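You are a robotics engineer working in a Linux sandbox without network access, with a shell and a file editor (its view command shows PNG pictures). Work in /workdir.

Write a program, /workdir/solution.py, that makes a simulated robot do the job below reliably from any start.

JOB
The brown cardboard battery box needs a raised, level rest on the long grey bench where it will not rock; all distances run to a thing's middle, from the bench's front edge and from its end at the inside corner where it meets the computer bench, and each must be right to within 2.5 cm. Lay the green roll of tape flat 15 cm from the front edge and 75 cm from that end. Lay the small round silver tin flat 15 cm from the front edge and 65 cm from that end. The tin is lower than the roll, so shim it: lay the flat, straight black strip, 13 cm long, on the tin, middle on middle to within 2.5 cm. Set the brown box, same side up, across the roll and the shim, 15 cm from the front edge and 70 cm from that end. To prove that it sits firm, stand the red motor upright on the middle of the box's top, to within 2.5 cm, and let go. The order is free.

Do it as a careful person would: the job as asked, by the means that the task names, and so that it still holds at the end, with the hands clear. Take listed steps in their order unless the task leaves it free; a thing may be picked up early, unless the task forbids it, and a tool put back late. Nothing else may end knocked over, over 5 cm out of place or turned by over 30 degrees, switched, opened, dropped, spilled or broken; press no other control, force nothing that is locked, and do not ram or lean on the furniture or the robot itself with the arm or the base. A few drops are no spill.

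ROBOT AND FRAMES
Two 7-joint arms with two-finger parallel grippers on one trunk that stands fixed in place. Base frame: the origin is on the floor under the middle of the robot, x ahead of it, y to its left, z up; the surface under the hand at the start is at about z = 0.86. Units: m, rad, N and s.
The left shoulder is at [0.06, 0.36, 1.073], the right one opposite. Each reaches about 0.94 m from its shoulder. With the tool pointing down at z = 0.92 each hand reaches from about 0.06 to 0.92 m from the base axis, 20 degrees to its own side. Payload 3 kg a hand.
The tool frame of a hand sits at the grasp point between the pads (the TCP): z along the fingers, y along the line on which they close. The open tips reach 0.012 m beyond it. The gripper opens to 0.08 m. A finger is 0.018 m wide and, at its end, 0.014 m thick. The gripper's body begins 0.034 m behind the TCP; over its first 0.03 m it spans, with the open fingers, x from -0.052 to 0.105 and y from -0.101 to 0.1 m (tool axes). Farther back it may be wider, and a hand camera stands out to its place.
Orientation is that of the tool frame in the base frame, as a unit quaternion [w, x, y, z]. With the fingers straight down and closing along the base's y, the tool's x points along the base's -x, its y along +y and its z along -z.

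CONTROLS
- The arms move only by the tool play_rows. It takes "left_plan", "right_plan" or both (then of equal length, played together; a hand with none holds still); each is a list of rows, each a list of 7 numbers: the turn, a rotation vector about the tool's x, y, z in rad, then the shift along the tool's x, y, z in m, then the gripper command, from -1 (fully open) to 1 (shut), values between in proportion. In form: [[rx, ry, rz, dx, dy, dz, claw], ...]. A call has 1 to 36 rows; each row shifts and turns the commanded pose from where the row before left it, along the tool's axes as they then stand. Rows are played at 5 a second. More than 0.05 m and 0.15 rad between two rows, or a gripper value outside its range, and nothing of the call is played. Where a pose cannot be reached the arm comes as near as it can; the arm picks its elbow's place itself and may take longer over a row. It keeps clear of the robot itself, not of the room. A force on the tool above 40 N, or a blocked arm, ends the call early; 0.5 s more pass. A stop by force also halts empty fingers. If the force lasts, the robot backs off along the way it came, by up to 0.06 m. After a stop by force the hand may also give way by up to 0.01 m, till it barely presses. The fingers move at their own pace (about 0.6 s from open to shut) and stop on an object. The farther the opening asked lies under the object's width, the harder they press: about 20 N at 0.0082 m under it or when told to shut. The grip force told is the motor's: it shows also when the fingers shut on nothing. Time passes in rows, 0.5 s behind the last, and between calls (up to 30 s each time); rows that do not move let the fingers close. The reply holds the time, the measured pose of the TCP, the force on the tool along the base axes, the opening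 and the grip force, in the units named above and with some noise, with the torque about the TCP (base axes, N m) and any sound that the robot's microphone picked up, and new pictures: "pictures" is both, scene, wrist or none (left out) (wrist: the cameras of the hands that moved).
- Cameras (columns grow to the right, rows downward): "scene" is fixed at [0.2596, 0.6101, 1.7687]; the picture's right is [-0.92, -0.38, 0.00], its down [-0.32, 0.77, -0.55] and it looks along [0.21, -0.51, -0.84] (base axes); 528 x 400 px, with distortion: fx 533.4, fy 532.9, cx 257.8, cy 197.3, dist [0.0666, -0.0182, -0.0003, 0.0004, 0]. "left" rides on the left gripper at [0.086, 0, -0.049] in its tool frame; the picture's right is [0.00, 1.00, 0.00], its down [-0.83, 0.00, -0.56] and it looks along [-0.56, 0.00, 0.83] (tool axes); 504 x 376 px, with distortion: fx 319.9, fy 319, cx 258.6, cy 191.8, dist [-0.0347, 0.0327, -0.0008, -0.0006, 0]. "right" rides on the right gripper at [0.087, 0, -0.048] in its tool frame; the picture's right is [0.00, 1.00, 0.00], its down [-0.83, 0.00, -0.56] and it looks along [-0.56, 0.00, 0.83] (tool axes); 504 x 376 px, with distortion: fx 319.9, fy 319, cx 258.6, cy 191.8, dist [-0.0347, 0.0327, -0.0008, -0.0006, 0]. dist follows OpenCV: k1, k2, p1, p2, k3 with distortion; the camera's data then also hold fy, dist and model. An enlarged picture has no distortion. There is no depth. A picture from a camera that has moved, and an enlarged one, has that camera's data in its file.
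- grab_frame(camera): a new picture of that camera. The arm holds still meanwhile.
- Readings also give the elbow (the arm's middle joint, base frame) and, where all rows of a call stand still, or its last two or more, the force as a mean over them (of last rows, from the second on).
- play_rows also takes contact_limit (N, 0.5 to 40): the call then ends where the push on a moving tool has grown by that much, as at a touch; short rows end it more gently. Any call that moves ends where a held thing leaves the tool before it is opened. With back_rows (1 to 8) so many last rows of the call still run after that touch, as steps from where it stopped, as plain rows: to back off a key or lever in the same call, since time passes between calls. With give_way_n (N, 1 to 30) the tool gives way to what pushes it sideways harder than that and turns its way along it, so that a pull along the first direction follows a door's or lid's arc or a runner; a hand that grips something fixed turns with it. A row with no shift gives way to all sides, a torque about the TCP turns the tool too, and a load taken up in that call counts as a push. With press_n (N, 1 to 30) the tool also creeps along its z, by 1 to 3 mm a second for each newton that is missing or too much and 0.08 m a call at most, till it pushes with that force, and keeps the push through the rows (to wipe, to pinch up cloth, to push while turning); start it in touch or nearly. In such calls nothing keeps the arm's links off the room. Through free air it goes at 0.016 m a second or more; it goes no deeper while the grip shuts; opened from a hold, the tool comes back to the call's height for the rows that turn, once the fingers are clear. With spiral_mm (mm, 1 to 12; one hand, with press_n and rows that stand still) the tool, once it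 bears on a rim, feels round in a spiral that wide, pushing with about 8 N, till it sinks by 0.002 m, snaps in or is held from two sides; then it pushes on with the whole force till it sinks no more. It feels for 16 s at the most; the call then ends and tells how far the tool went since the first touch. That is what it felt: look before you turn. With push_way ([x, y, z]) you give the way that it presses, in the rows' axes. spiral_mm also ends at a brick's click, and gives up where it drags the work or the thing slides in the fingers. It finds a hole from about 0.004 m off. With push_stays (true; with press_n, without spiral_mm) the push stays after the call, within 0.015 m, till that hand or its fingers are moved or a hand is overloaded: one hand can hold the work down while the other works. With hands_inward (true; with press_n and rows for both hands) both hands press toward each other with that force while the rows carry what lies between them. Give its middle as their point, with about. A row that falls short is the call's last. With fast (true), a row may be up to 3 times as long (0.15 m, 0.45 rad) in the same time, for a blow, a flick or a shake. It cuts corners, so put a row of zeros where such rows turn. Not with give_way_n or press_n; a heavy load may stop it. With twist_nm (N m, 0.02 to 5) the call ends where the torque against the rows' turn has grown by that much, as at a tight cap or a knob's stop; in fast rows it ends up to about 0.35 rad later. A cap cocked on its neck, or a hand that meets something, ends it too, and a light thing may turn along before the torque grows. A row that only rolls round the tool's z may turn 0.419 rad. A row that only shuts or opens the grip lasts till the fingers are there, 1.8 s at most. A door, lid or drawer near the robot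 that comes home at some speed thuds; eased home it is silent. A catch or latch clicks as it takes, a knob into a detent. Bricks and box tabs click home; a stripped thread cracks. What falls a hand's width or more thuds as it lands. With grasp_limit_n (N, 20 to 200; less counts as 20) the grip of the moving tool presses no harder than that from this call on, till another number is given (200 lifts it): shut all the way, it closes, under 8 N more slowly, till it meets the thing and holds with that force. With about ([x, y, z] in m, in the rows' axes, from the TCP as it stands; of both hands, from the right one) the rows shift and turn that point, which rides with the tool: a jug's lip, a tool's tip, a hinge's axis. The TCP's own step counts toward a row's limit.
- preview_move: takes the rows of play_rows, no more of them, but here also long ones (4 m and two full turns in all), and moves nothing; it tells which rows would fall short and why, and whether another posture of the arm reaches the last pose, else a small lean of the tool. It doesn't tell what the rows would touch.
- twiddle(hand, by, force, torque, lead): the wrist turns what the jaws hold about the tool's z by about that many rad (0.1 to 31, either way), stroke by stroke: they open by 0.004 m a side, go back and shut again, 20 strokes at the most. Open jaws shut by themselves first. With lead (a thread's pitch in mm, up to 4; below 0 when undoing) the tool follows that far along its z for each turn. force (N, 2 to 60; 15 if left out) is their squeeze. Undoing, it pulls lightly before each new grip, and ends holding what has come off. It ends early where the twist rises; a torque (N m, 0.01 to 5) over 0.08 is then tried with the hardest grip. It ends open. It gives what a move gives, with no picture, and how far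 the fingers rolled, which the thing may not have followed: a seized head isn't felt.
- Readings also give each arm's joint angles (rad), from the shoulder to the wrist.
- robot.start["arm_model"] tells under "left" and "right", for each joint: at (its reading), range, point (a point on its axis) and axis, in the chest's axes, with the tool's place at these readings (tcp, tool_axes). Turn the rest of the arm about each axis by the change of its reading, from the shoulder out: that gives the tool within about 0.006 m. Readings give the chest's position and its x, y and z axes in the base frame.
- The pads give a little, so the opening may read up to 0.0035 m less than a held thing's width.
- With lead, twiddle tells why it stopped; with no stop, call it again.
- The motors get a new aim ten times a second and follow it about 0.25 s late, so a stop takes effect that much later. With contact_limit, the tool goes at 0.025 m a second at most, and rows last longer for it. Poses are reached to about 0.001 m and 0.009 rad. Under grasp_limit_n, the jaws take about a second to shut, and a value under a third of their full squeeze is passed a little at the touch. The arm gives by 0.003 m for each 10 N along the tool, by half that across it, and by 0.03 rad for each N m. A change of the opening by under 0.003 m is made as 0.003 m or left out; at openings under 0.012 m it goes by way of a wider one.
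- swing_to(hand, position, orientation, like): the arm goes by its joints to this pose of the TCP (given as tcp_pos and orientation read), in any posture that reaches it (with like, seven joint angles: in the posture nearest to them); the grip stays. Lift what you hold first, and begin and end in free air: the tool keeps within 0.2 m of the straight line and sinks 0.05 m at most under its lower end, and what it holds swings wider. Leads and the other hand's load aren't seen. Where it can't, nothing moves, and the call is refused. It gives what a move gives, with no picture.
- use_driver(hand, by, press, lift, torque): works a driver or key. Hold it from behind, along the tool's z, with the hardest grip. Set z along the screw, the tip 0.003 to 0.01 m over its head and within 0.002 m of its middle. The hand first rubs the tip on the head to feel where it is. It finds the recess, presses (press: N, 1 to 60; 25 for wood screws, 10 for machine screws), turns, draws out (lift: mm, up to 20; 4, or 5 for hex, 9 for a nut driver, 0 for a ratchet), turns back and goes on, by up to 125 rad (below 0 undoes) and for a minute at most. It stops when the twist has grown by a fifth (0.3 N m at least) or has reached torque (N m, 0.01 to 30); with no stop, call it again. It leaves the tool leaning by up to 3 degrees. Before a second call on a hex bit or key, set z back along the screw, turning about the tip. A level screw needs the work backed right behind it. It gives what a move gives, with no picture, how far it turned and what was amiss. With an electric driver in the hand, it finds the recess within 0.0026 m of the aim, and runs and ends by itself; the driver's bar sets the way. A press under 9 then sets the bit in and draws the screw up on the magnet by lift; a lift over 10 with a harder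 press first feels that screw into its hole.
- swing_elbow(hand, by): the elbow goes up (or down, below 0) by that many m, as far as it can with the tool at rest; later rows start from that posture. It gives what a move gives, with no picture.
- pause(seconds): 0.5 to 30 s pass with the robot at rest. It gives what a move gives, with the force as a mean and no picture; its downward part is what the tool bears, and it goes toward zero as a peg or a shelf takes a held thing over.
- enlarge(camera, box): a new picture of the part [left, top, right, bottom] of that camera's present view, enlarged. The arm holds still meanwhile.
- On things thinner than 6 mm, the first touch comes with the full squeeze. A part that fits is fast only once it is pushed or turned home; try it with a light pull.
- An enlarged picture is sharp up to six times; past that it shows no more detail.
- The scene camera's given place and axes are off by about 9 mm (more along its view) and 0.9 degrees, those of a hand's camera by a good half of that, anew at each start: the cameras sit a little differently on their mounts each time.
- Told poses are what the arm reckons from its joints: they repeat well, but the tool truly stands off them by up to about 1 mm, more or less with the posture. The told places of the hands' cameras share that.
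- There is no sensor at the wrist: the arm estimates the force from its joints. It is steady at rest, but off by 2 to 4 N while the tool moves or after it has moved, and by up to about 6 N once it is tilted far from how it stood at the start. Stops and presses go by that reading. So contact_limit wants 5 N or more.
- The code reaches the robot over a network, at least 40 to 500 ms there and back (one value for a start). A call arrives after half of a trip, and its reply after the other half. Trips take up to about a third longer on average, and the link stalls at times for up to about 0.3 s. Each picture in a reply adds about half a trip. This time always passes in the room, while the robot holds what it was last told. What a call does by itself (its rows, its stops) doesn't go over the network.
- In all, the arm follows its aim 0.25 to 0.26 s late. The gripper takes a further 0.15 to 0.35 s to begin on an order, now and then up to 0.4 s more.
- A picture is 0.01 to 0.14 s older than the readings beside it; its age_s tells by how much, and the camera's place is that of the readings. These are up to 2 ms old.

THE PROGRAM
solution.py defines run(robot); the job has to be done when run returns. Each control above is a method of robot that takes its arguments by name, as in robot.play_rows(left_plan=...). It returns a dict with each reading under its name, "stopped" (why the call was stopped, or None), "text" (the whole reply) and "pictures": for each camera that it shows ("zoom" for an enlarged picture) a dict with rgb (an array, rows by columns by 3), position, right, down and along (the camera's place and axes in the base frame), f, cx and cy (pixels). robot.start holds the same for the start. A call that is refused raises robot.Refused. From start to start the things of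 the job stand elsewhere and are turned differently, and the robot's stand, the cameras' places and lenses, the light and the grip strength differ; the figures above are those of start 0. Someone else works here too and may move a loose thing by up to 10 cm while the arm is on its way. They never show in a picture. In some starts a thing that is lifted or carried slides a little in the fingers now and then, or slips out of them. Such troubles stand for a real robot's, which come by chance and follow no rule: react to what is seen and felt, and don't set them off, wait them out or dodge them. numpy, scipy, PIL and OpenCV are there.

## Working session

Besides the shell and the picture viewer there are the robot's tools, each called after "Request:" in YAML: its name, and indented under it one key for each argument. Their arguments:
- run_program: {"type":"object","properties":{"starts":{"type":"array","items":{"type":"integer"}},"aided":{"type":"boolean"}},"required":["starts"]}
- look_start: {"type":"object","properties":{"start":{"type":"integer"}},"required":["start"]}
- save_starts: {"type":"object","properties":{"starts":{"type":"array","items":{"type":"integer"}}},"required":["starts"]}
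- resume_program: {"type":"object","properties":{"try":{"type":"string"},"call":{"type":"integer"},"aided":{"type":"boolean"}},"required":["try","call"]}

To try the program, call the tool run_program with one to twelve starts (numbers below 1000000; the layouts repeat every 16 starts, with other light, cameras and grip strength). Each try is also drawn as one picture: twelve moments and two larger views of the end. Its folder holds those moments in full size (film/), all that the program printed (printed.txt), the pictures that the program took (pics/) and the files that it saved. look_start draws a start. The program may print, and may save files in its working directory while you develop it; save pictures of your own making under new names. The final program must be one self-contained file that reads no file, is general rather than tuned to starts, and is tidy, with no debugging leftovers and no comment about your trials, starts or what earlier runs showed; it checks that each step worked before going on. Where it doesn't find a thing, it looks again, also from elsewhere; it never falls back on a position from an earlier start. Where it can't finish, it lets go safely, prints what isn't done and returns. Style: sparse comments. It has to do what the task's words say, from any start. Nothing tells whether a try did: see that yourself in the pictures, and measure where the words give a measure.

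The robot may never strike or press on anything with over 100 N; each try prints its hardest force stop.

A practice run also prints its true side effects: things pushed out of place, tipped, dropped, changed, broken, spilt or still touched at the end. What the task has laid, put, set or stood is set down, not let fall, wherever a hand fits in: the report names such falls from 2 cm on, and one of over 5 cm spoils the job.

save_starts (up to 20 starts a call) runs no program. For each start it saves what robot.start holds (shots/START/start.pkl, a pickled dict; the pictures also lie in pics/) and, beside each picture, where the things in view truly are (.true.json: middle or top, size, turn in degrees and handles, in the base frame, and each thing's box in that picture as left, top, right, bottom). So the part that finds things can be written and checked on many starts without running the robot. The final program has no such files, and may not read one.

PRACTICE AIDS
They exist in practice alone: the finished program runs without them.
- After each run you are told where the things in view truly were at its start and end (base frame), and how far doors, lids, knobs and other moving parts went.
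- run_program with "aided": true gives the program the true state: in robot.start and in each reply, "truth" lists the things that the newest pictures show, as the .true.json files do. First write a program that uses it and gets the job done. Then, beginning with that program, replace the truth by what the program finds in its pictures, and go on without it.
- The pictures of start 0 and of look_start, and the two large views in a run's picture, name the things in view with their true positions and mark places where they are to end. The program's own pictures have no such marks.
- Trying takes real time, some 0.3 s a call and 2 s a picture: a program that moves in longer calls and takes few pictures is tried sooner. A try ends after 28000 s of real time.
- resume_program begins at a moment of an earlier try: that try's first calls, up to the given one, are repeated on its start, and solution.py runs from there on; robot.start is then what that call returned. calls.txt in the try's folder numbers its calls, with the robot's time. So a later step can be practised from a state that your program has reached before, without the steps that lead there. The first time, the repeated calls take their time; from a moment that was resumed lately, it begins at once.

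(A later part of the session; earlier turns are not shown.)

```bash
cd /workdir && sed -n 200,700p solution.py
```

```text
    def silhouette(self, points):
        mask = np.zeros(self.raw.shape[:2], np.uint8)
        corners = cv2.convexHull(np.round(self.project(points) * 8).astype(np.int32))
        return cv2.fillConvexPoly(mask, corners, 1, shift=3) > 0

    def sample(self, points):
        """Colours at a 2-D array of points, and which of them are in plain view."""
        uv = self.project(points).astype(np.float32)
        seen = cv2.remap(self.clear.astype(np.float32), uv, None, cv2.INTER_LINEAR) > 0.99
        return cv2.remap(self.rgb, uv, None, cv2.INTER_LINEAR, None, cv2.BORDER_REPLICATE), seen

    def shows(self, points):
        return self.sample(points[None])[1].mean()


def pad_corners(grey):
    """Pixels at which the seam between each white finger and its black pad meets the tip."""
    grey = cv2.GaussianBlur(grey.astype(np.float32), (0, 0), 1.0)
    across, down = cv2.Sobel(grey, cv2.CV_32F, 1, 0), -cv2.Sobel(grey, cv2.CV_32F, 0, 1)
    height, width = grey.shape
    run, slant, slide = np.arange(6.0, 30.0), 0.58, np.arange(-4, 4.01, 0.25)

    def read(image, v, u):
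        return ndimage.map_coordinates(image, np.broadcast_arrays(v, u), order=1)

    def crest(profiles):
        weight = np.maximum(profiles - profiles.max(1, keepdims=True) / 2, 0) + 1e-9
        return weight @ slide / weight.sum(1)

    corners = []
    for side in (-1, 1):
        u, v = np.meshgrid(width / 2 + side * np.arange(125, 225), np.arange(height - 135, height - 28))
        u, v = u.reshape(-1, 1), v.reshape(-1, 1)
        seam = read(side * across, v + run, u + side * slant * run)
        tip = read(down, v, u - side * run[:18])
        best = np.argmax(np.maximum(np.percentile(seam, 25, axis=1), 0) *
                         np.sqrt(np.maximum(np.percentile(tip, 25, axis=1), 0)))
        u, v, t = u[best, 0], v[best, 0], run[:, None]
        us = u + side * slant * run + crest(read(side * across, v + t, u + side * slant * t + slide))
        v_tip = v + np.median(crest(read(down, v + slide, u - side * t[:18])))
        corners.append((np.polyval(np.polyfit(v + run, us, 1), v_tip), v_tip))
    return np.array(corners)


def match_features(views):
    """Pairs of sight lines that show the same spot: (first view, second view, sight, sight)."""
    sift, found, pairs = cv2.SIFT_create(900, contrastThreshold=0.015), [], []
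    for view in views:
        grey = (255 * (view.raw.mean(2) / 255) ** 0.6).astype(np.uint8)
        mask = cv2.erode(view.clear.astype(np.uint8), disc(14))
        spots, looks = sift.detectAndCompute(grey, mask)
        if len(spots) > 8:
            sights = view.sights(np.array([s.pt for s in spots]) - 0.25)
            found.append((sights, np.sqrt(looks / looks.sum(1, keepdims=True))))
        else:
            found.append(None)
    for i, j in itertools.combinations(range(len(views)), 2):
        if found[i] and found[j]:
            cost = np.sqrt(np.maximum(2 - 2 * found[i][1] @ found[j][1].T, 0))
            best, lowest = cost.argmin(1), np.sort(cost, axis=1)[:, :2]
            sure = (cost.argmin(0)[best] == np.arange(len(best))) & (lowest[:, 0] < 0.8 * lowest[:, 1])
            pairs += [(i, j, *found[i][0][k], *found[j][0][best[k]]) for k in np.flatnonzero(sure)]
    pairs = np.array(pairs).reshape(-1, 8)
    return pairs[:, 0].astype(int), pairs[:, 1].astype(int), pairs[:, 2:5], pairs[:, 5:]


def calibrate(views):
    """How a hand camera sits off its told mount, and its white balance."""
    median = np.median(np.vstack([v.raw[::4, ::4].reshape(-1, 3) for v in views]), axis=0)
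    gains = (median.mean() / median).astype(np.float32)
    for view in views:
        view.develop(np.zeros(6), gains)
    first, second, sight1, sight2 = match_features(views)
    corners = pad_corners(np.mean([v.raw.mean(2) for v in views], axis=0))
    spread = np.r_[[0.005] * 3, [0.006] * 3, [0.0004] * 3 * len(views)]

    def pad_miss():
        shown = [v.project(v.tcp + cuboid([0.007], np.array([-1, 1]) * (v.opening / 2 + 0.0105), [0.0103])
                           @ v.tool.T) for v in views]
        return (np.mean(shown, axis=0) - corners).ravel()

    def sight_miss(x):
        for view in views:
            view.mount(x[:6])
        axes = np.array([v.axes for v in views])
        at = np.array([v.at for v in views]) + x[6:].reshape(-1, 3)
        a = np.einsum('nij,nj->ni', axes[first], sight1)
        b = np.einsum('nij,nj->ni', axes[second], sight2)
        base = at[second] - at[first]
        scale = np.sqrt((np.cross(a, base) ** 2 + np.cross(b, base) ** 2).sum(1)) + 1e-9
        return views[0].matrix[0, 0] * (np.cross(a, b) * base).sum(1) / scale

    x = np.zeros(len(spread))
    for gate, noise in ((12, 4), (3, 1), (1.2, 0.5)):
        keep = abs(sight_miss(x)) < gate
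        x = least_squares(lambda p: np.r_[sight_miss(p)[keep] / noise, pad_miss() / 0.7, p / spread],
                          x, loss='soft_l1', x_scale=spread).x
    for view in views:
        view.develop(x[:6], gains)
    return x[:6], gains


# ---------------------------------------------------------------- the bench

@dataclass
class Bench:
    """The inside corner, the direction from the front edge to the wall, and the depth."""
    corner: np.ndarray
    yaw: float
    depth: float

    def place(self, from_front, from_end, height=0.0):
        local = np.stack(np.broadcast_arrays(from_front, from_end, height), -1)
        return self.corner + local @ turn(self.yaw).T

    def measure(self, points):
        return (points - self.corner) @ turn(self.yaw)


def edge_strength(view, points):
    """Step in log colour from row to row of a grid of points; NaN where unseen."""
    rgb, seen = view.sample(points)
    level = cv2.blur(np.log(rgb + 4), (5, 1))
    step = np.full(rgb.shape, np.nan)
    step[2:-2] = level[4:] - level[:-4]
    step[~ndimage.binary_erosion(seen, np.ones((5, 5)))] = np.nan
    return step


def row_quantile(values, share, least):
    count = np.isfinite(values).sum(1)
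    picked = np.sort(values, axis=1)[np.arange(len(values)), (share * count).astype(int) % values.shape[1]]
    return np.where(count >= least, picked, np.nan)


def agreed(profiles):
    """Edges in the bench's plane show at the same place in every view."""
    return np.nan_to_num(row_quantile(np.array(profiles).T, 0.3, 2))


def peak(places, profile):
    top = int(np.argmax(profile))
    near = slice(max(top - 4, 0), top + 5)
    weight = np.maximum(profile[near] - profile[top] / 2, 0) + 1e-9
    return float(weight @ places[near] / weight.sum()), float(profile[top])


def find_front(views):
    """The bench's front edge and wall; the corner is as yet any point on that edge."""
    xs, ys = np.arange(0.1, 1.0, 0.002), np.arange(-0.6, 0.6, 0.008)

    def profile(yaw):
        grid = Bench(BENCH_Z * UP, yaw, 0).place(xs[:, None], ys)
        return agreed([row_quantile(abs(edge_strength(v, grid)).max(2), 0.4, 25) for v in views])

    yaw = 0.0
    for step in (2.0, 0.4, 0.1):
        yaws = yaw + step * np.arange(-4, 5)
        yaw = yaws[np.argmax([profile(a)[xs < 0.5].max() for a in yaws])]
    edges = profile(yaw)
    front, strength = peak(xs, edges * (xs < 0.5))
    wall, wall_strength = peak(xs, edges * (xs > front + 0.3))
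    if min(strength, wall_strength) < 0.06:
        return None
    return Bench(BENCH_Z * UP + front * turn(yaw)[:, 0], yaw, wall - front)


def find_end(views, bench):
    """The bench with its corner where the seam runs on into the computer bench's edge."""
    ys = np.arange(-1.25, -0.45, 0.002)
    inner = bench.place(np.arange(0.01, 0.22, 0.003), ys[:, None])
    outer = bench.place(np.arange(-0.16, -0.01, 0.003), ys[:, None])
    seam = agreed([row_quantile(abs(edge_strength(v, inner).mean(2)), 0.3, 25) for v in views])
    edge = agreed([ndimage.maximum_filter1d(
        row_quantile(abs(edge_strength(v, outer)).max(2), 0.3, 15), 13) for v in views])
    end, strength = peak(ys, seam * np.minimum(edge / 0.3, 1))
    return replace(bench, corner=bench.place(0, end)) if strength > 0.05 else None


# ---------------------------------------------------------------- the things

def colour_mask(view, name):
    r, g, b = cv2.split(view.rgb)
    if name == 'tape':
        mask = g - np.maximum(r, b) > 0.14 * (g + 12)
    elif name == 'motor':
        mask = r - np.maximum(g, b) > 0.38 * (r + 12)
    else:
        mask = (g - b > 0.15 * (g + 12)) & (r > 1.06 * g) & (g > 0.56 * r)
        for roll, _ in blobs(view, 'tape'):  # the roll's core is cardboard too
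            mask &= ~roll
    return (mask & view.clear).astype(np.uint8)


def blobs(view, name):
    """Patches of a thing's colour: (filled convex hull, free pixels of its rim), largest first."""
    mask = cv2.morphologyEx(colour_mask(view, name), cv2.MORPH_OPEN, disc(1))
    mask = cv2.morphologyEx(mask, cv2.MORPH_CLOSE, disc(2))
    if name == 'motor':
        mask = cv2.morphologyEx(mask, cv2.MORPH_OPEN, disc(4))
    contours = cv2.findContours(mask, cv2.RETR_EXTERNAL, cv2.CHAIN_APPROX_NONE)[0]
    inside = ndimage.binary_erosion(view.clear, iterations=3)
    for contour in sorted(contours, key=cv2.contourArea, reverse=True)[:6]:
        hull = cv2.fillConvexPoly(np.zeros_like(mask), cv2.convexHull(contour), 1)
        u, v = contour[:, 0].T
        free = inside[v, u] & (cv2.erode(hull, disc(3))[v, u] == 0)
        if hull.sum() > 250 and free.sum() > 30:
            yield (hull > 0) & view.clear, contour[free, 0][::1 + free.sum() // 200].astype(float)


def coloured_shape(thing):
    if thing.name == 'motor':
        return thing.foot + cylinder(SIZE['motor'][0] / 2, MOTOR_BELL) @ thing.axes.T
    return thing.hull()


def rim_miss(view, rim, thing):
    """Signed distances, in pixels, of a rim from the outline that the thing would have."""
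    shown = (coloured_shape(thing) - view.at) @ view.axes
    shown = shown[:, :2] / np.maximum(shown[:, 2:], 0.005)
    corners = shown[cv2.convexHull(shown.astype(np.float32), returnPoints=False).ravel()]
    sides = np.roll(corners, -1, 0) - corners
    normals = sides[:, ::-1] * (1, -1) / (np.hypot(*sides.T)[:, None] + 1e-12)
    return view.matrix[0, 0] * (rim @ normals.T - (corners * normals).sum(1)).max(1) + 0.5


def fit_outline(view, blob, start, spread):
    """Move a thing until its outline lies on a blob's rim; spread is the leeway in x, y, z and turns."""
    patch, rim, spread = blob[0], view.sights(blob[1])[:, :2], np.array(spread, float)

    def moved(x):
        d = x * spread
        return Thing(start.name, start.foot + d[:3], start.yaw + d[3], start.pitch + d[4], start.roll + d[5])

    def misses(x):
        return np.r_[rim_miss(view, rim, moved(x)), 3 * x]

    x = least_squares(misses, np.zeros(6), loss='soft_l1', f_scale=3, max_nfev=40).x
    thing = moved(least_squares(misses, x, loss='cauchy', max_nfev=30).x)
    drawn = view.silhouette(coloured_shape(thing)) & view.clear
    thing.score = (drawn & patch).sum() / max((drawn | patch).sum(), 1)
    return thing


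def patch_middle(view, patch, z):
    return view.ground(np.argwhere(patch).mean(0)[::-1], z)[0]


def find_coloured(view, name, z):
    """Candidates for the tape or the motor, standing at height z."""
    for blob in blobs(view, name):
        rise = SIZE[name][2] / 2
        start = Thing(name, patch_middle(view, blob[0], z + rise) - rise * UP)
        if 0.25 < blob[0].sum() / max(view.silhouette(coloured_shape(start)).sum(), 1) < 2:
            yield fit_outline(view, blob, start, (0.1, 0.1, 0, 0, 0, 0))


def find_box(view):
    """Candidates for the box, at whatever height its apparent size tells."""
    for blob in itertools.islice(blobs(view, 'box'), 2):
        area = blob[0].sum()
        if area < 1500:
            continue
        reach = view.matrix[0, 0] * np.sqrt(0.013 / area)
        ray = view.sights(np.argwhere(blob[0]).mean(0)[::-1])[0] @ view.axes.T
        foot = view.at + ray * reach - 0.045 * UP
        foot[2] = max(foot[2], BENCH_Z)
        level = max((fit_outline(view, blob, Thing('box', foot, yaw), (0.2, 0.2, 0.2, 90, 0, 0))
                     for yaw in (0, 45, 90, 135)), key=lambda t: t.score)
        tilted = fit_outline(view, blob, level, (0.05, 0.05, 0.05, 20, 15, 15))
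        yield tilted if tilted.score > level.score + 0.02 else level


class TopView:
    """A picture as seen from straight above on the plane at z; places are complex numbers."""

    def __init__(self, view, z, step):
        height, width = view.clear.shape
        rim = view.ground([(0, 0), (width, 0), (0, height), (width, height)], z)[:, :2]
        reach = view.at[2] - z + 0.12
        low = np.maximum(rim.min(0), view.at[:2] - reach)
        high = np.minimum(rim.max(0), view.at[:2] + reach)
        x, y = np.meshgrid(*(np.arange(a, b, step) for a, b in zip(low, high)), indexing='ij')
        rgb, seen = view.sample(np.stack([x, y, 0 * x + z], -1))
        self.step, self.places = step, x + 1j * y
        self.seen = ndimage.binary_erosion(seen, iterations=2)
        self.level = cv2.GaussianBlur(np.log(rgb.mean(2) + 4), (0, 0), 0.8)
        self.tinted = np.ptp(rgb, axis=2) > 0.25 * (rgb.max(2) + 12)
        along_x, along_y = np.gradient(self.level, step * 1000)
        self.slope = (along_x + 1j * along_y) * self.seen

    def read(self, field, places, order=1):
        at = (places - self.places[0, 0]) / self.step
        return ndimage.map_coordinates(field, [at.real, at.imag], order=order)

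    def match(self, field, spots, weights):
        """How well a field agrees with a pattern of weighted spots laid around each place."""
        half = int(abs(spots).max() / self.step) + 2
        kernel = np.zeros((2 * half + 1,) * 2, complex)
        at = np.round(spots / self.step) + half * (1 + 1j)
        np.add.at(kernel, (at.real.astype(int), at.imag.astype(int)), weights / len(spots))
        return sum(cv2.filter2D(part(field).astype(np.float32), -1, part(kernel).astype(np.float32),
                                borderType=cv2.BORDER_CONSTANT) for part in (np.real, np.imag))


def summits(vote, least, most=12):
    tops = np.argwhere((vote == ndimage.maximum_filter(vote, 11)) & (vote > least))
    return sorted(map(tuple, tops), key=lambda at: -vote[at])[:most]


def find_tin(view, z):
    """Candidates for the tin: a smooth disc, as grey as the bench, that is edged all round."""
    radius, height = SIZE['tin'][0] / 2, SIZE['tin'][2]
    top = TopView(view, z + height, 0.001)
    spokes = np.exp(2j * np.pi * np.arange(96) / 96)
    edge = top.slope ** 2 / (abs(top.slope) ** 2 + 0.012 ** 2)
    ring = np.outer(radius + np.array([-3, -2, -1.5, -1, 0]) / 1000, spokes).ravel()
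    vote = top.match(edge, ring, (ring / abs(ring)) ** 2)
    for at in summits(vote, 0.15, 40):
        polar = top.places[at] + np.outer(spokes, np.arange(40) / 1000)
        shown = top.read(top.seen, polar, 0)
        whole = shown[:, 21:28].all(1)
        if whole.mean() < 0.4 or not shown[:, :20].any() or not shown[:, 34:].any():
            continue
        if top.read(top.tinted, polar[:, :26], 0)[shown[:, :26]].mean() > 0.1:
            continue
        slant, level = top.read(top.slope, polar) / spokes[:, None], top.read(top.level, polar)
        rim = np.percentile((abs(slant.real) - abs(slant.imag))[whole, 21:28].max(1), 20)
        rough = np.median(abs(slant[:, :20][shown[:, :20]]))
        face, around = (np.median(level[:, r][shown[:, r]]) for r in (slice(20), slice(34, 40)))
        if rim > 0 and -0.45 < face - around < 0.25:
            foot = np.array([top.places[at].real, top.places[at].imag, z])
            yield Thing('tin', foot, score=vote[at] * rim / (rim + rough + 0.002))


def find_strip(view, z):
    """Candidates for the strip: a dark shape with its outline. The yaw points to its wide head."""
    corners = np.r_[STRIP_EDGE, STRIP_EDGE[::-1].conj()]
    sides = np.roll(corners, -1) - corners
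    counts = np.ceil(abs(sides) / 0.002).astype(int)
    spots = np.concatenate([a + side * (np.arange(n) + 0.5) / n for a, side, n in zip(corners, sides, counts)])
    normals = np.repeat(-1j * sides / abs(sides), counts)
    head, tail = spots.real > STRIP_EDGE[2].real - 0.01, normals.real < -0.9
    top = TopView(view, z + SIZE['strip'][2], 0.002)
    edge = top.slope / (abs(top.slope) + 0.025)
    ways = np.exp(2j * np.pi * np.arange(72) / 72)
    votes = np.array([top.match(edge, spots * way, normals * way) for way in ways])

    def agreement(x):
        way = np.exp(1j * x[2] / 60)
        places = complex(*x[:2]) / 1000 + spots * way
        return (top.read(edge, places) / (normals * way)).real, top.read(top.seen, places, 0)

    for at in summits(votes.max(0), 0.3, 5):
        place = top.places[at] * 1000
        x = np.array([place.real, place.imag, np.angle(ways[votes[(..., *at)].argmax()]) * 60])
        x = minimize(lambda p: -agreement(p)[0].mean(), x, method='Nelder-Mead',
                     options={'initial_simplex': x + 2 * np.eye(4, 3), 'xatol': 0.1}).x
        fit, seen = agreement(x)
        score = min(fit[part].sum() / max(seen[part].sum(), 0.6 * part.sum()) for part in (head, ~head))
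        score *= min(1, 0.6 + 0.6 * np.where(seen, fit, 0.3)[tail].mean())
        nearby = complex(*x[:2]) / 1000 + (spots + 0.012 * normals) * np.exp(1j * x[2] / 60)
        score *= 1 - (abs(top.read(edge, nearby)) ** 2).mean()
        yield Thing('strip', np.r_[x[:2] / 1000, z], np.degrees(x[2] / 60), score=score)


# ---------------------------------------------------------------- room for the hand

class Room:
    """What stands on the bench: cells that no camera saw through and several saw something in."""
    CELL = 0.01

    def __init__(self, bench, views, things):
        self.bench = bench
        self.wall = bench.place(bench.depth - 0.02, *np.mgrid[0:1.5:0.02, 0:0.5:0.02]).reshape(-1, 3)
        spans = ((0, bench.depth - 0.02), (0, 1.5), (0.012, 0.33))
        self.solid = bench.place(*np.meshgrid(*(np.arange(*s, self.CELL) for s in spans))).reshape(-1, 3)
        for thing in things:
            if thing.foot[2] > BENCH_Z + 0.05:
                offset = self.solid - thing.foot
                self.solid = self.solid[(np.hypot(*offset[:, :2].T) > 0.15) | (offset[:, 2] < 0)]
        for view in views:
            self.carve(view)
        hits = 0
        for view in views:
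            other = self.sort_pixels(view)[1]
            for thing in things:
                other &= ~view.silhouette(thing.hull(0.015))
            hits += self.cells_from(view, other) < 0.6
        self.solid = self.solid[hits >= np.where(self.solid[:, 2] > BENCH_Z + 0.18, 5, 3)]
        self.sweep()

    def sort_pixels(self, view):
        """Masks of the pixels that show bare bench or wall, and of those that show something else."""
        v, u = np.indices(view.clear.shape)
        spots = self.bench.measure(view.ground(np.stack([u, v], -1), BENCH_Z))
        from_front = spots[:, 0].reshape(u.shape)
        top = view.clear & (from_front > 0.01) & (from_front < self.bench.depth - 0.02)
        wall = view.clear & (from_front > self.bench.depth + 0.01)
        level = np.log(view.rgb.mean(2) + 4)
        grey = np.ptp(view.rgb, axis=2) < 0.16 * (view.rgb.max(2) + 12)
        if (top & grey).mean() < 0.1:
            return np.zeros((2, *u.shape), bool)
        u, v = u / u.max(), v / v.max()
        terms = np.stack([u ** 0, u, v, u * u, u * v, v * v], -1)
        first = np.percentile(level[top & grey], 65)
        off = level - first
        for limit in (0.3, 0.25, 0.2):
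            plain = top & grey & (abs(off) < limit)
            fit = np.linalg.lstsq(terms[plain][::20], level[plain][::20], rcond=None)[0]
            off = level - np.clip(terms @ fit, first - 0.3, first + 0.3)
        thin = cv2.morphologyEx(level, cv2.MORPH_BLACKHAT, disc(3)) > 0.15
        bare = grey & ~thin & ((top & (off > -0.4) & (off < 0.25)) | (wall & (off > -0.15)))
        return bare, cv2.morphologyEx(((top | wall) & ~bare).astype(np.uint8), cv2.MORPH_OPEN, disc(1)) > 0

    def cells_from(self, view, mask):
        """By how many cell widths each cell misses the masked pixels; NaN if it is out of view."""
        reach = cv2.distanceTransform((~mask).astype(np.uint8), cv2.DIST_L2, 3)
        reach = ndimage.map_coordinates(reach, view.project(self.solid).T[::-1], order=0, cval=np.nan)
        depth = (self.solid - view.at) @ view.axes[:, 2]
        return np.where(depth > 0.03, reach * depth / view.matrix[0, 0] / self.CELL, np.nan)

    def carve(self, view):
        self.solid = self.solid[~(self.cells_from(view, ~self.sort_pixels(view)[0]) > 0.6)]

    def sweep(self):
        """Forget specks that hang in the air."""
        tree = cKDTree(self.solid)
        clumps = connected_components(tree.sparse_distance_matrix(tree, 2.5 * self.CELL))[1]
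        self.solid = self.solid[(np.bincount(clumps)[clumps] > 10) | (self.solid[:, 2] < BENCH_Z + 0.06)]


def tool_axes(pose):
    """A pose is x, y, z, yaw, pitch, roll; with no turn the fingers point down and close along y."""
    return turn(*pose[3:]) @ DOWN


def backed(pose, distance, sideways=0.0):
    return np.r_[pose[:3] + tool_axes(pose) @ (sideways, 0, -distance), pose[3:]]


def hand_parts(opening):
    """Blocks that run back along the tool: x from, x to, half width, front face's z, rounding."""
    return np.array([(-0.009, 0.009, opening / 2 + 0.018, 0.012, 0), (-0.022, 0.022, 0.104, -0.034, 0),
                     (-0.052, 0.105, 0.02, -0.034, 0), (0, 0, 0, -0.105, 0.046)])


def body_corners(pose):
    corners = [cuboid((a - r, b + r), (-half - r, half + r), (z, -0.3 if r else z))
               for a, b, half, z, r in hand_parts(0)[1:]]
    return pose[:3] + np.vstack(corners) @ tool_axes(pose).T


def offsets(points, pose, parts):
    """How far each point lies beside each part, and how far ahead of it."""
    x, y, z = ((points - pose[:3]) @ tool_axes(pose)).T
    low, high, half, face, rounding = parts.T[:, :, None]
    beside = np.hypot(np.maximum(np.maximum(low - x, x - high), 0), np.maximum(abs(y) - half, 0))
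    return np.maximum(beside - rounding, 0), z - face


def clearances(points, pose, parts):
    beside, ahead = offsets(points, pose, parts)
    return np.hypot(beside, np.maximum(ahead, 0)).min(0)


def near(points, place, radius):
    return points[np.hypot(*(points[:, :2] - place[:2]).T) < radius]


@dataclass(frozen=True)
class Hold:
    """The hand on a thing: spun about its upright axis, leaning, and shifted along it."""
    spin: float
    lean: float = 0.0
    shift: float = 0.0

    def pose(self, thing, arm):
        frame = thing.axes @ turn(self.spin)
        tool = frame @ turn(0, self.lean)
        height = GRIP_HEIGHT[thing.name] - 0.006 + 0.009 * abs(np.sin(np.radians(self.lean)))
        tcp = thing.foot + frame @ (self.shift, 0, height) + 0.006 * tool[:, 2]
        yaw, pitch, roll = Rotation.from_matrix(tool).as_euler('ZYX', degrees=True)
        return np.r_[tcp, wrap(yaw, arm.easy_yaw(tcp)), pitch, roll]


# ---------------------------------------------------------------- the arms

class Setback(Exception):
    """A step did not work; the job goes on from what can be seen."""


class Lost(Exception):
    """Something that the job needs is nowhere to be seen."""


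class Arm:
    def __init__(self, robot, side):
        self.robot, self.side = robot, side
        self.sign = 1 if side == 'left' else -1
        self.shoulder = np.array(SHOULDER) * (1, self.sign, 1)
```

```bash
cd /workdir && sed -n 700,1215p solution.py
```

```text
        self.shoulder = np.array(SHOULDER) * (1, self.sign, 1)
        self.rest = self.mirrored(REST)
        self.claw, self.camera = -1.0, None
        self.read(robot.start)

    def mirrored(self, pose):
        return np.array(pose, float) * (1, self.sign, 1, self.sign, 1, 1)

    def read(self, reply):
        tcp = np.array(reply[self.side + '_tcp_pos'], float)
        tool = Rotation.from_quat(np.roll(reply[self.side + '_orientation'], -1)).as_matrix()
        yaw, pitch, roll = Rotation.from_matrix(tool @ DOWN).as_euler('ZYX', degrees=True)
        self.pose = np.r_[tcp, wrap(yaw, self.easy_yaw(tcp)), pitch, roll]
        self.width = reply[self.side + '_grip_width']
        self.elbow = reply[self.side + '_elbow']

    def easy_yaw(self, tcp):
        """The yaw at which the last joint is in the middle of its range."""
        x, y, _ = tcp - self.shoulder
        return np.degrees(np.arctan2(y, x)) - 45 * self.sign

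    def stretch(self, pose):
        """From the wrist's middle to the shoulder."""
        axis = tool_axes(pose)[:, 2]
        line = self.shoulder - pose[:3] + 0.207 * axis
        across = line - (line @ axis) * axis
        return line - 0.088 * across / np.linalg.norm(across)

    def reaches(self, pose):
        """Turned far inward, the hand would swing the elbow out and down over the bench."""
        return (REACH[0] < np.linalg.norm(self.stretch(pose)) < REACH[1]
                and -60 < self.sign * (pose[3] - self.easy_yaw(pose[:3])) < 150)

    def within_reach(self, pose):
        line = self.stretch(pose)
        return np.r_[pose[:3] + line * max(1 - REACH[1] / np.linalg.norm(line), 0), pose[3:]]

    def play(self, rows, **limits):
        plan = [[*map(float, row), self.claw] for row in rows]
        reply = self.robot.play_rows(**{self.side + '_plan': plan}, **limits)
        self.read(reply)
        return reply['stopped']

    def follow(self, path, pace, **limits):
        """Go through poses at about pace m a row; returns why the arm was stopped, if it was."""
        path = np.vstack([self.pose, path])
        steps = np.diff(path, axis=0)
        effort = np.maximum(np.linalg.norm(steps[:, :3], axis=1) / pace, abs(steps[:, 3:]).sum(1) / 7)
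        effort = np.r_[0, np.cumsum(effort + 1e-9)]
        marks = np.linspace(0, effort[-1], int(np.ceil(effort[-1])) + 1)
        poses = np.array([np.interp(marks, effort, column) for column in path.T]).T
        rows = [np.r_[Rotation.from_matrix(tool_axes(a).T @ tool_axes(b)).as_rotvec(),
                      (b - a)[:3] @ tool_axes(a)] for a, b in zip(poses, poses[1:])]
        for first in range(0, len(rows), 36):
            stopped = self.play(rows[first:first + 36], **limits)
            if stopped:
                return stopped
        return None

    def move(self, path, pace=0.04, **limits):
        stopped = self.follow(path, pace, **limits)
        miss = self.pose - np.atleast_2d(path)[-1]
        if stopped or np.linalg.norm(miss[:3]) > 0.01 or abs(miss[3:]).max() > 4:
            raise Setback(f'the {self.side} hand did not get there: {stopped or "it fell short"}')

    def jaws(self, opening):
        claw = float(np.clip(1 - opening / 0.04, -1, 1))
        if claw != self.claw:
            self.claw = claw
            self.play(np.zeros((3, 6)))

    def raise_elbow(self):
        if self.elbow[2] < ELBOW_HEIGHT:
            with suppress(self.robot.Refused):
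                self.read(self.robot.swing_elbow(hand=self.side, by=0.15))

    def view(self, reply):
        view = View(reply['pictures'][self.side], self.pose[:3], tool_axes(self.pose), self.width)
        return view.develop(*self.camera) if self.camera else view

    def look(self):
        return self.view(self.robot.grab_frame(camera=self.side))


# ---------------------------------------------------------------- the job

@dataclass
class Plan:
    arm: Arm
    goal: Thing
    take: Hold
    leave: Hold
    cost: float


def apart(a, b):
    """The gap between two things as seen from above."""
    return cKDTree(a.points()[:, :2]).query(b.points()[:, :2])[0].min()


def covers(upper, lower):
    return (upper.foot[2] > lower.foot[2] + 0.004 and upper.top > lower.top
            and lower.under(upper.points(), -0.003).any())


class Job:
    def __init__(self, robot):
        self.robot = robot
        self.arms = [Arm(robot, 'left'), Arm(robot, 'right')]
        self.bench = self.room = None
        self.things, self.unsure = {}, set(ORDER)
        self.mishaps, self.glare, self.setbacks = [], [], Counter()

    # -- getting to know the place

    def survey(self):
        views = []
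        for shift in ((0, 0, 0), (-0.04, 0.03, 0.02), (0.02, -0.04, -0.02)):
            for arm in self.arms:
                views += self.tour(arm, [arm.mirrored(p) + (*shift, 0, 0, 0) for p in SURVEY])
            front = find_front(views)
            if front:
                for from_front, y, yaw in CORNER_LOOKS:
                    arm = self.arms[1]
                    arm.move(np.r_[front.place(from_front, y, 0.45) + shift, yaw, 5, 0])
                    views.append(arm.look())
                arm.move(arm.rest)
                self.bench = find_end(views, front)
            if self.bench:
                break
        else:
            raise Lost('the bench and its corner cannot be found')
        for name in SEARCH_ORDER:
            found = [thing for view in views for thing in self.candidates(view, name)]
            best = max(found, key=lambda t: t.score, default=None)
            if best and best.score > SURE[name]:
                self.things[name] = best
                self.unsure.discard(name)
        self.room = Room(self.bench, views, self.things.values())

    def tour(self, arm, poses):
        """Pictures from several poses, from which the hand's camera is calibrated as well."""
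        views = [arm.look()]
        arm.move(np.r_[poses[0][:3], arm.pose[3:]])
        for pose in poses:
            arm.move(pose)
            views.append(arm.look())
        arm.move(arm.rest)
        arm.camera = calibrate(views)
        return views

    def candidates(self, view, name):
        rests = [self.things[n] for n in RESTS_ON[name] if n in self.things and name in self.things
                 and gap(self.things[n].foot, self.things[name].foot) < 0.15]
        for rest in [None, *rests]:
            z = rest.top if rest else BENCH_Z
            if name == 'tin':
                found = find_tin(view, z)
            elif name == 'strip':
                found = find_strip(view, z)
            elif name == 'box':
                found = find_box(view)
            else:
                found = find_coloured(view, name, z)
            for thing in found:
                from_front, from_end, height = self.bench.measure(thing.foot)
                borne = rest.under(thing.foot, 0.005) if rest else not any(
                    r.under(thing.foot, -0.005) for r in rests)
                if (borne and 0 < from_front < self.bench.depth and from_end > 0
                        and -0.015 < height < 0.2 and view.shows(thing.points()) > 0.6):
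                    yield thing

    def exposure(self, view, thing):
        for other in self.things.values():
            if other.top > thing.top + 0.002:
                view = view.without(other.hull())
        points = thing.points()
        head = points[(points - thing.foot) @ thing.axes[:, 0] > 0.035] if thing.name == 'strip' else points
        return min(view.shows(points), view.shows(head))

    def sighting(self, view, name, exposed):
        """The best candidate; a weak one counts only where the thing was last."""
        last, found = self.things.get(name), []
        for thing in self.candidates(view, name):
            away = gap(thing.foot, last.foot) if last else np.inf
            if away > 0.02:
                if thing.score > SURE[name] and (away < 0.17 or name in self.unsure):
                    found.append(thing)
            elif thing.score > (LIKELY if exposed else SURE)[name] and (exposed or name in self.unsure):
                found.append(thing)
        return max(found, key=lambda t: t.score, default=None)

    def observe(self, arm, names):
        """Look, and note where these things are now or that they are not where they were."""
        view = arm.look()
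        for name in (n for n in SEARCH_ORDER if n in names):
            last = self.things.get(name)
            exposed = last is not None and self.exposure(view, last) > 0.6
            thing = self.sighting(view, name, exposed)
            if thing:
                if name == 'box' and last:
                    thing.face(last.yaw)
                self.things[name] = thing
                self.unsure.discard(name)
            elif exposed:
                self.unsure.add(name)
        if view.at[2] > BENCH_Z + 0.2 and arm.pose[4] > -20:
            self.room.carve(view)
            self.room.sweep()

    def search(self, name):
        """Look for a thing around where it was last, then along the bench."""
        spots = [self.bench.place(0.25, from_end) for from_end in (0.75, 1.05, 0.5)]
        spots = [self.things[name].foot] * (name in self.things) + spots
        for spot, yaw in itertools.product(spots, (0, -70, 45, -35)):
            arm = self.arms[0 if spot[1] > 0 else 1]
            yaw *= arm.sign
            tcp = np.r_[spot[:2], BENCH_Z + 0.33] - 0.05 * turn(yaw)[:, 0]
            self.go(arm, self.raised(arm, np.r_[tcp, yaw, 10, 0]))
            self.observe(arm, ORDER)
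            if name not in self.unsure:
                return
        raise Lost(f'the {name} cannot be found')

    # -- planning

    def obstacles(self, without=None, above=0.0):
        things = [t.points() for t in self.things.values() if t.name != without]
        points = np.vstack([self.room.solid, *things])
        return points[points[:, 2] > above]

    def permitted(self, arm, pose):
        """The nearest pose that is within reach and keeps off the wall."""
        over = self.bench.measure(body_corners(pose))[:, 0].max() - (self.bench.depth - 0.035)
        return arm.within_reach(np.r_[pose[:3] - max(over, 0) * turn(self.bench.yaw)[:, 0], pose[3:]])

    def awkwardness(self, arm, hold, thing, points):
        pose = hold.pose(thing, arm)
        if not (arm.reaches(pose) and arm.reaches(backed(pose, 0.08))):
            return np.inf
        if body_corners(pose)[:, 2].min() < BENCH_Z + 0.005:
            return np.inf
        room = clearances(points, pose, hand_parts(OPENING[thing.name]))
        crowding = np.linalg.norm(np.maximum(0.025 - room, 0)) / 0.01
        if crowding > 15:
            return np.inf
        stretch = max(np.linalg.norm(arm.stretch(pose)) - 0.55, 0) * 8
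        failed = sum(3 * np.exp(-(((pose - p) / (0.03, 0.03, 0.03, 30, 15, 15)) ** 2).sum())
                     for p in self.mishaps)
        return crowding + stretch + failed + 0.2 * (pose[3] / 90) ** 2

    def plan(self, thing, goal, arms):
        """The arm and the holds with most room at both ends; the cost is infinite if there are none."""
        name, plans = thing.name, []
        spins = range(0, 360, 15) if name in ROUND else (0, 180)
        around = [near(np.vstack([self.obstacles(name, t.foot[2] + 0.003), self.room.wall]), t.foot, 0.3)
                  for t in (thing, goal)]
        for arm, (lean, shift, extra) in itertools.product(arms, HOLDS[name]):
            holds = [Hold(spin, lean, shift) for spin in spins]
            costs = [np.array([self.awkwardness(arm, hold, t, points) for hold in holds])
                     for t, points in zip((thing, goal), around)]
            yaws = [np.array([hold.pose(t, arm)[3] for hold in holds]) for t in (thing, goal)]
            costs[0] += 0.1 * ((yaws[0] - arm.pose[3]) / 90) ** 2
            total = costs[0][:, None] + costs[1] + 0.15 * ((yaws[0][:, None] - yaws[1]) / 90) ** 2
            i, j = np.unravel_index(total.argmin(), total.shape)
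            plans.append(Plan(arm, goal, holds[i], holds[j], total[i, j] + extra))
        return min(plans, key=lambda plan: plan.cost)

    def first_leg(self, thing, goal):
        """Straight to the goal or, where that is cramped, to a free spot for a fresh grip."""
        best = self.plan(thing, goal, self.arms)
        if best.cost > 2 * DETOUR:
            for spot in self.free_spots(thing):
                plan = self.plan(thing, spot, self.arms)
                plan.cost += DETOUR + self.plan(spot, goal, self.arms).cost
                if plan.cost < best.cost:
                    best = plan
        return best

    def route(self, arm, end, load=None):
        """A way to a pose that rises over what is between; a load is kept low."""
        start, parts, margin = arm.pose, hand_parts(arm.width), 0.025 if load else 0.05
        if load:
            x, y, z = ((load.hull() - start[:3]) @ tool_axes(start)).T
            parts = np.vstack([parts, (x.min(), x.max(), abs(y).max(), z.max(), 0)])
        points = near(self.obstacles(load and load.name), (start + end) / 2, gap(start, end) / 2 + 0.3)
        margin = np.minimum.reduce([clearances(points, pose, parts) - 0.003 for pose in (start, end)]
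                                   + [np.full(len(points), margin)])
        share = np.linspace(0, 1, int(max(gap(start, end) / 0.015, abs(end - start)[3:].max() / 4)) + 2)
        falloff = abs(share[:, None] - share) * gap(start, end) * 1.5
        routes = []
        aside = np.outer(np.sin(np.pi * share), np.cross(end[:3] - start[:3], UP))
        for (begin, finish), bow in itertools.product(((0, 1), (0.5, 1), (0, 0.5)), BOWS if load else [0]):
            turned = np.clip((share - begin) / (finish - begin), 0, 1)
            path = start + (end - start) * np.repeat(np.c_[share, turned], 3, axis=1)
            path[:, :3] += bow * aside
            lowest = min(start[2], end[2]) - path[:, 2] if load else 0 * share
            lowest[[0, -1]] = 0
            rises = []
            for pose, low in zip(path, lowest):
                beside, ahead = offsets(points, pose, parts)
                rises.append((margin - ahead)[beside < margin].max(initial=low))
            heights = path[:, 2] + (np.array(rises) - falloff).max(1)
            rises = np.minimum(np.maximum.accumulate(heights), np.maximum.accumulate(heights[::-1])[::-1])
            rises -= path[:, 2]
            cost = rises.mean() + 0.002 * (1 - finish + begin) + 0.02 * abs(bow)
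            routes.append((cost, list(map(backed, path, rises))))
        return [self.permitted(arm, pose) for pose in min(routes, key=lambda r: r[0])[1]] + [end]

    def free_spots(self, thing):
        """Places near by on the bare bench, clear of the rest, that both hands reach; the best first."""
        spots = self.bench.place(*np.mgrid[0.1:self.bench.depth - 0.1:0.02, 0.4:1.2:0.02]).reshape(-1, 3)
        taken = np.vstack([self.obstacles(thing.name), *(self.goal(n).points() for n in ORDER[:4])])
        room = cKDTree(taken[:, :2]).query(spots[:, :2])[0] - SIZE[thing.name][0] / 2
        far = np.max([np.hypot(*(spots - arm.shoulder)[:, :2].T) for arm in self.arms], axis=0)
        cost = (np.hypot(*(spots - thing.foot)[:, :2].T) + 20 * np.maximum(0.04 - room, 0)
                + 3 * np.maximum(far - 0.7, 0))
        for _ in range(4):
            spot = spots[cost.argmin()].copy()
            yield Thing(thing.name, spot, thing.yaw)
            cost[np.hypot(*(spots - spot)[:, :2].T) < 0.05] = np.inf

    # -- what is to be done

    def goal(self, name):
        if name in PLACES:
            height = SIZE['tape'][2] if name == 'box' else 0.0
            return Thing(name, self.bench.place(*PLACES[name], height), self.bench.yaw + 90 * (name == 'box'))
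        base = RESTS_ON[name][0]
        base = self.things[base] if self.is_done(base) else self.goal(base)
        return Thing(name, np.r_[base.foot[:2], base.top], self.bench.yaw)

    def is_done(self, name):
        if name in self.unsure:
            return False
        thing, goal = self.things[name], self.goal(name)
        square = name in ROUND or abs(wrap(thing.yaw - goal.yaw, 0, 180)) < 15
        return (gap(thing.foot, goal.foot) < TOLERANCE and abs(thing.foot[2] - goal.foot[2]) < 0.007
                and square and thing.tilt < 5)

    def undone(self):
        return [name for name in ORDER if not self.is_done(name)]

    def lying_on(self, name):
        return [t for t in self.things.values() if name in self.things and covers(t, self.things[name])]

    def next_move(self, name):
        """The thing to move for this one's sake, and where to."""
        thing, goal = self.things[name], self.goal(name)
        later = [self.things[n] for n in ORDER[ORDER.index(name) + 1:] if n in self.things]
        blockers = [t for t in later if t.top > goal.foot[2] - 0.002
                    and apart(t, goal) < FINGER_ROOM * (2 if self.setbacks[t.name] >= JAMMED[0] else 1)]
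        if self.setbacks[name] in JAMMED:
            blockers += [t for t in self.things.values()
                         if t is not thing and apart(t, thing) < 0.75 * FINGER_ROOM and not covers(thing, t)]
        first = blockers[-1] if blockers and name not in self.unsure else thing
        while upper := self.lying_on(first.name):
            first = upper[0]
        return first, goal if first is thing else next(self.free_spots(first))

    # -- moving things

    def go(self, arm, pose):
        for other in self.arms:
            if other is not arm:
                self.park(other)
        arm.move(self.route(arm, pose))

    def park(self, arm):
        if np.linalg.norm(arm.pose[:3] - arm.rest[:3]) > 0.02:
            arm.move(self.route(arm, arm.rest) if self.room else arm.rest)
            arm.raise_elbow()

    def raised(self, arm, pose):
        beside, ahead = offsets(near(self.obstacles(), pose, 0.3), pose, hand_parts(0.08))
        rise = (0.02 - ahead)[beside < 0.01].max(initial=0)
        return self.permitted(arm, backed(pose, min(rise, 0.1)))

    def lookout(self, arm, pose):
        """Back from a grasp, high enough to clear everything and see all around the thing."""
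        return self.raised(arm, backed(pose, 0.17, 0.055))

    def withdraw(self, arm):
        """Let go, back out along the fingers, then open wide."""
        if arm.claw > 0.9:
            arm.jaws(min(arm.width + 0.012, 0.08))
        top = self.permitted(arm, backed(arm.pose, max(BENCH_Z + 0.18 - arm.pose[2], 0.08)))
        arm.follow([backed(arm.pose, 0.05), top], 0.02)
        arm.jaws(0.08)

    def confirm(self, arm, name, leeway):
        """A thing that was missed at a spot and then seen there from elsewhere is only in glare."""
        last = self.things[name]
        self.observe(arm, [name])
        if name in self.unsure:
            if any(gap(last.foot, spot) < 0.01 for spot in self.glare):
                self.unsure.discard(name)
            self.glare.append(last.foot)
        if name in self.unsure or gap(self.things[name].foot, last.foot) > leeway:
            raise Setback(f'the {name} is not where it was')
        return self.things[name]

    def grasp(self, plan, name):
        arm, thing = plan.arm, self.things[name]
        pose = plan.take.pose(thing, arm)
        hover = thing.top + 0.035 - pose[2]
        self.go(arm, self.permitted(arm, backed(pose, 0.16)))
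        arm.jaws(OPENING[name])
        self.feel_towards(arm, [self.permitted(arm, backed(pose, 0.08)), backed(pose, hover)], 0.02, pose)
        pose = plan.take.pose(self.confirm(arm, name, 0.015), arm)
        self.feel_towards(arm, [backed(pose, hover - 0.01), pose], 0.004, pose)
        arm.jaws(0)
        width = arm.width
        if not WIDTH[name][0] < width < WIDTH[name][1]:
            self.mishaps.append(pose)
            self.unsure.add(name)
            arm.jaws(OPENING[name])
            raise Setback(f'the fingers closed to {width:.3f} m on the {name}')

    def feel_towards(self, arm, path, pace, aim):
        arm.follow(path, pace, contact_limit=TOUCH)
        if np.linalg.norm(arm.pose[:3] - path[-1][:3]) > 0.004:
            self.mishaps.append(aim)
            raise Setback(f'the {arm.side} hand met something on its way down')

    def carry(self, arm, held, pose):
        """Take a held thing to a pose and lower it until it touches; if that fails, put it back."""
        start, least = arm.pose, arm.width - 0.006
        inside = (held.foot - start[:3]) @ tool_axes(start)

        def load():
            return replace(held, foot=arm.pose[:3] + tool_axes(arm.pose) @ inside,
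                           yaw=held.yaw + arm.pose[3] - start[3])

        def lower(target, pace):
            if arm.width > least:
                arm.follow(target, pace, contact_limit=TOUCH)

        def take_to(end):
            arm.move(backed(arm.pose, LIFT), 0.012)
            arm.move(self.route(arm, backed(end, LIFT), load()))
            lower(end + (0, 0, 0.012, 0, 0, 0), 0.005)
            lower(end - (0, 0, 0.03, 0, 0, 0), 0.002)

        try:
            take_to(pose)
        except Setback:
            if arm.width > least:
                try:
                    take_to(start)
                except Setback:
                    lower(arm.pose - (0, 0, load().foot[2] - BENCH_Z + 0.01, 0, 0, 0), 0.003)
                raise
        finally:
            self.things[held.name] = load()
            self.unsure.add(held.name)
        if arm.width <= least:
            if held.name == 'box':  # heavy enough to knock its neighbours aside
                self.unsure.update(t.name for t in self.things.values()
                                   if t.name != 'tin' and apart(t, load()) < 0.03)
            raise Setback(f'the {held.name} slipped out of the fingers')

    def transfer(self, thing, goal):
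        plan = self.first_leg(thing, goal)
        name, arm, goal = thing.name, plan.arm, plan.goal
        if np.isfinite(plan.cost):
            self.go(arm, self.lookout(arm, plan.take.pose(thing, arm)))
            plan = self.plan(self.confirm(arm, name, 0.03), goal, [arm])
        if not np.isfinite(plan.cost):
            raise Setback(f'no hand can get at the {name}')
        try:
            self.grasp(plan, name)
            self.carry(arm, self.things[name], plan.leave.pose(goal, arm))
        finally:
            self.withdraw(arm)
        felt = self.things[name].foot[2]
        if felt < goal.foot[2] - 0.008 - 0.15 * abs(plan.leave.shift):
            self.unsure.update(t.name for t in self.things.values() if covers(goal, t) and t.top > felt)
            goal.foot[2] = felt
        self.things[name] = goal
        self.go(arm, self.lookout(arm, plan.leave.pose(goal, arm)))
        self.observe(arm, ORDER)

    def step(self, name):
        missing = [n for n in SEARCH_ORDER if n in self.unsure and not self.lying_on(n)]
        if missing:
            self.search(missing[0])
        else:
            self.transfer(*self.next_move(name))

    def work(self):
        for _ in range(STEPS):
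            name = next(iter(self.undone()), None)
            if name is None or self.setbacks[name] >= SETBACKS:
                return
            try:
                self.step(name)
            except Setback as setback:
                self.setbacks[name] += 1
                print(f'Setback: {setback}.')


def run(robot):
    job = Job(robot)
    try:
        job.survey()
        job.work()
    except (Setback, Lost, robot.Refused) as reason:
        print(f'Giving up: {reason}.')
    for arm in job.arms:
        try:
            job.park(arm)
        except (Setback, robot.Refused) as reason:
            print(f'Not parked: {reason}.')
    todo = job.undone()
    print('Not done: ' + ', '.join(todo) + '.' if todo else 'The job is done.')
```

View /workdir/runs/020_start116/film/04_91s.png

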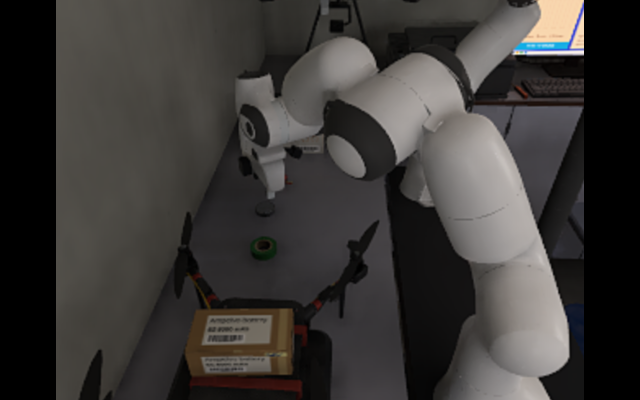

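```bash
cd /workdir && cat runs/020_start116/pics/045_left.json; echo; cat mk.sh; ls dev; cat calls.py
```

```text
{"position": [0.3994, -0.1431, 1.0961], "right": [-0.495, 0.8689, -0.0046], "down": [0.7167, 0.4113, 0.5633], "along": [0.4913, 0.2755, -0.8263], "f": 319.9, "cx": 258.6, "cy": 191.8, "fy": 319.0, "dist": [-0.0347, 0.0327, -0.0008, -0.0006, 0], "model": "radial", "age_s": 0.028}
#!/bin/sh
cd /workdir && cat dev/main.py dev/tail.py > solution.py && sed -i "s/^DROPS = \[\]/DROPS = [$1]/" solution.py && python -m py_compile solution.py && python -m pyflakes dev/main.py 2>/dev/null; wc -l dev/main.py; grep -n "^DROPS" solution.py
aided.py
ba.py
base.py
cam.py
ev.py
exp_strip.py
fing.py
good_019.py
main.py
main_008.py
main_011.py
maps.py
p1_see.py
p2_plan.py
p3_job.py
replay.py
sheet.py
sol_010.py
sol_011.py
sol_012.py
sol_013.py
sol_014.py
sol_017.py
tail.py
import sys; sys.path.insert(0,'dev')
from replay import *
run,a,b=sys.argv[1],int(sys.argv[2]),int(sys.argv[3])
log=pickle.load(open(f'runs/{run}/log.pkl','rb'))
ims=[];lab=[]
for n in range(a,min(b+1,len(log))):
    name,kw,r=log[n]
    if name=='grab_frame':
        T={k:(t['centre'],round(t['yaw']),round(t['tilt'])) for k,nm in NAMES.items() for t in r.get('truth',[]) if t['name']==nm and (len(sys.argv)<5 or k in sys.argv[4:])}
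        print(n,'LOOK',T); ims.append((255*(r['pictures'][kw['camera']]['rgb'][...,::-1]/255)**.75).astype(np.uint8)); lab.append(n)
    else:
        h='left' if 'left_plan' in kw or kw.get('hand')=='left' else 'right'
        R=M.Rotation.from_quat(np.roll(r[h+'_orientation'],-1)).as_matrix()
        print(n,h[0],len(kw.get(h+'_plan',[])),'G' if 'contact_limit' in kw else '',r[h+'_tcp_pos'],M.Rotation.from_matrix(R@M.DOWN).as_euler('ZYX',degrees=True).round().astype(int),'w',r[h+'_grip_width'],r[h+'_gripper_force'],'F',r[h+'_force'],(r['stopped'] or '')[8:70])
if ims: sheet(ims[:12],'v.png',min(3,len(ims)),labels=lab)
```

View /workdir/runs/020_start116/pics/045_left.png

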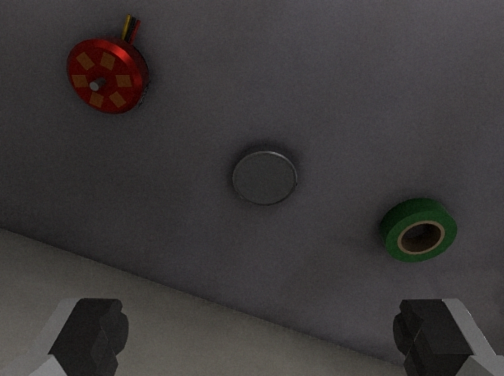

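```bash
cd /workdir && cat > solution.py <<'EOF'
def run(robot):
    print(robot.start['text'])
    print({k: v for k, v in robot.start.items() if k not in ('pictures', 'text', 'arm_model', 'truth')})
    robot.grab_frame(camera='scene')
    robot.enlarge(camera='scene', box=[120, 30, 340, 230])
    robot.grab_frame(camera='left')
    robot.grab_frame(camera='right')
EOF
```

```text
(no output)
```

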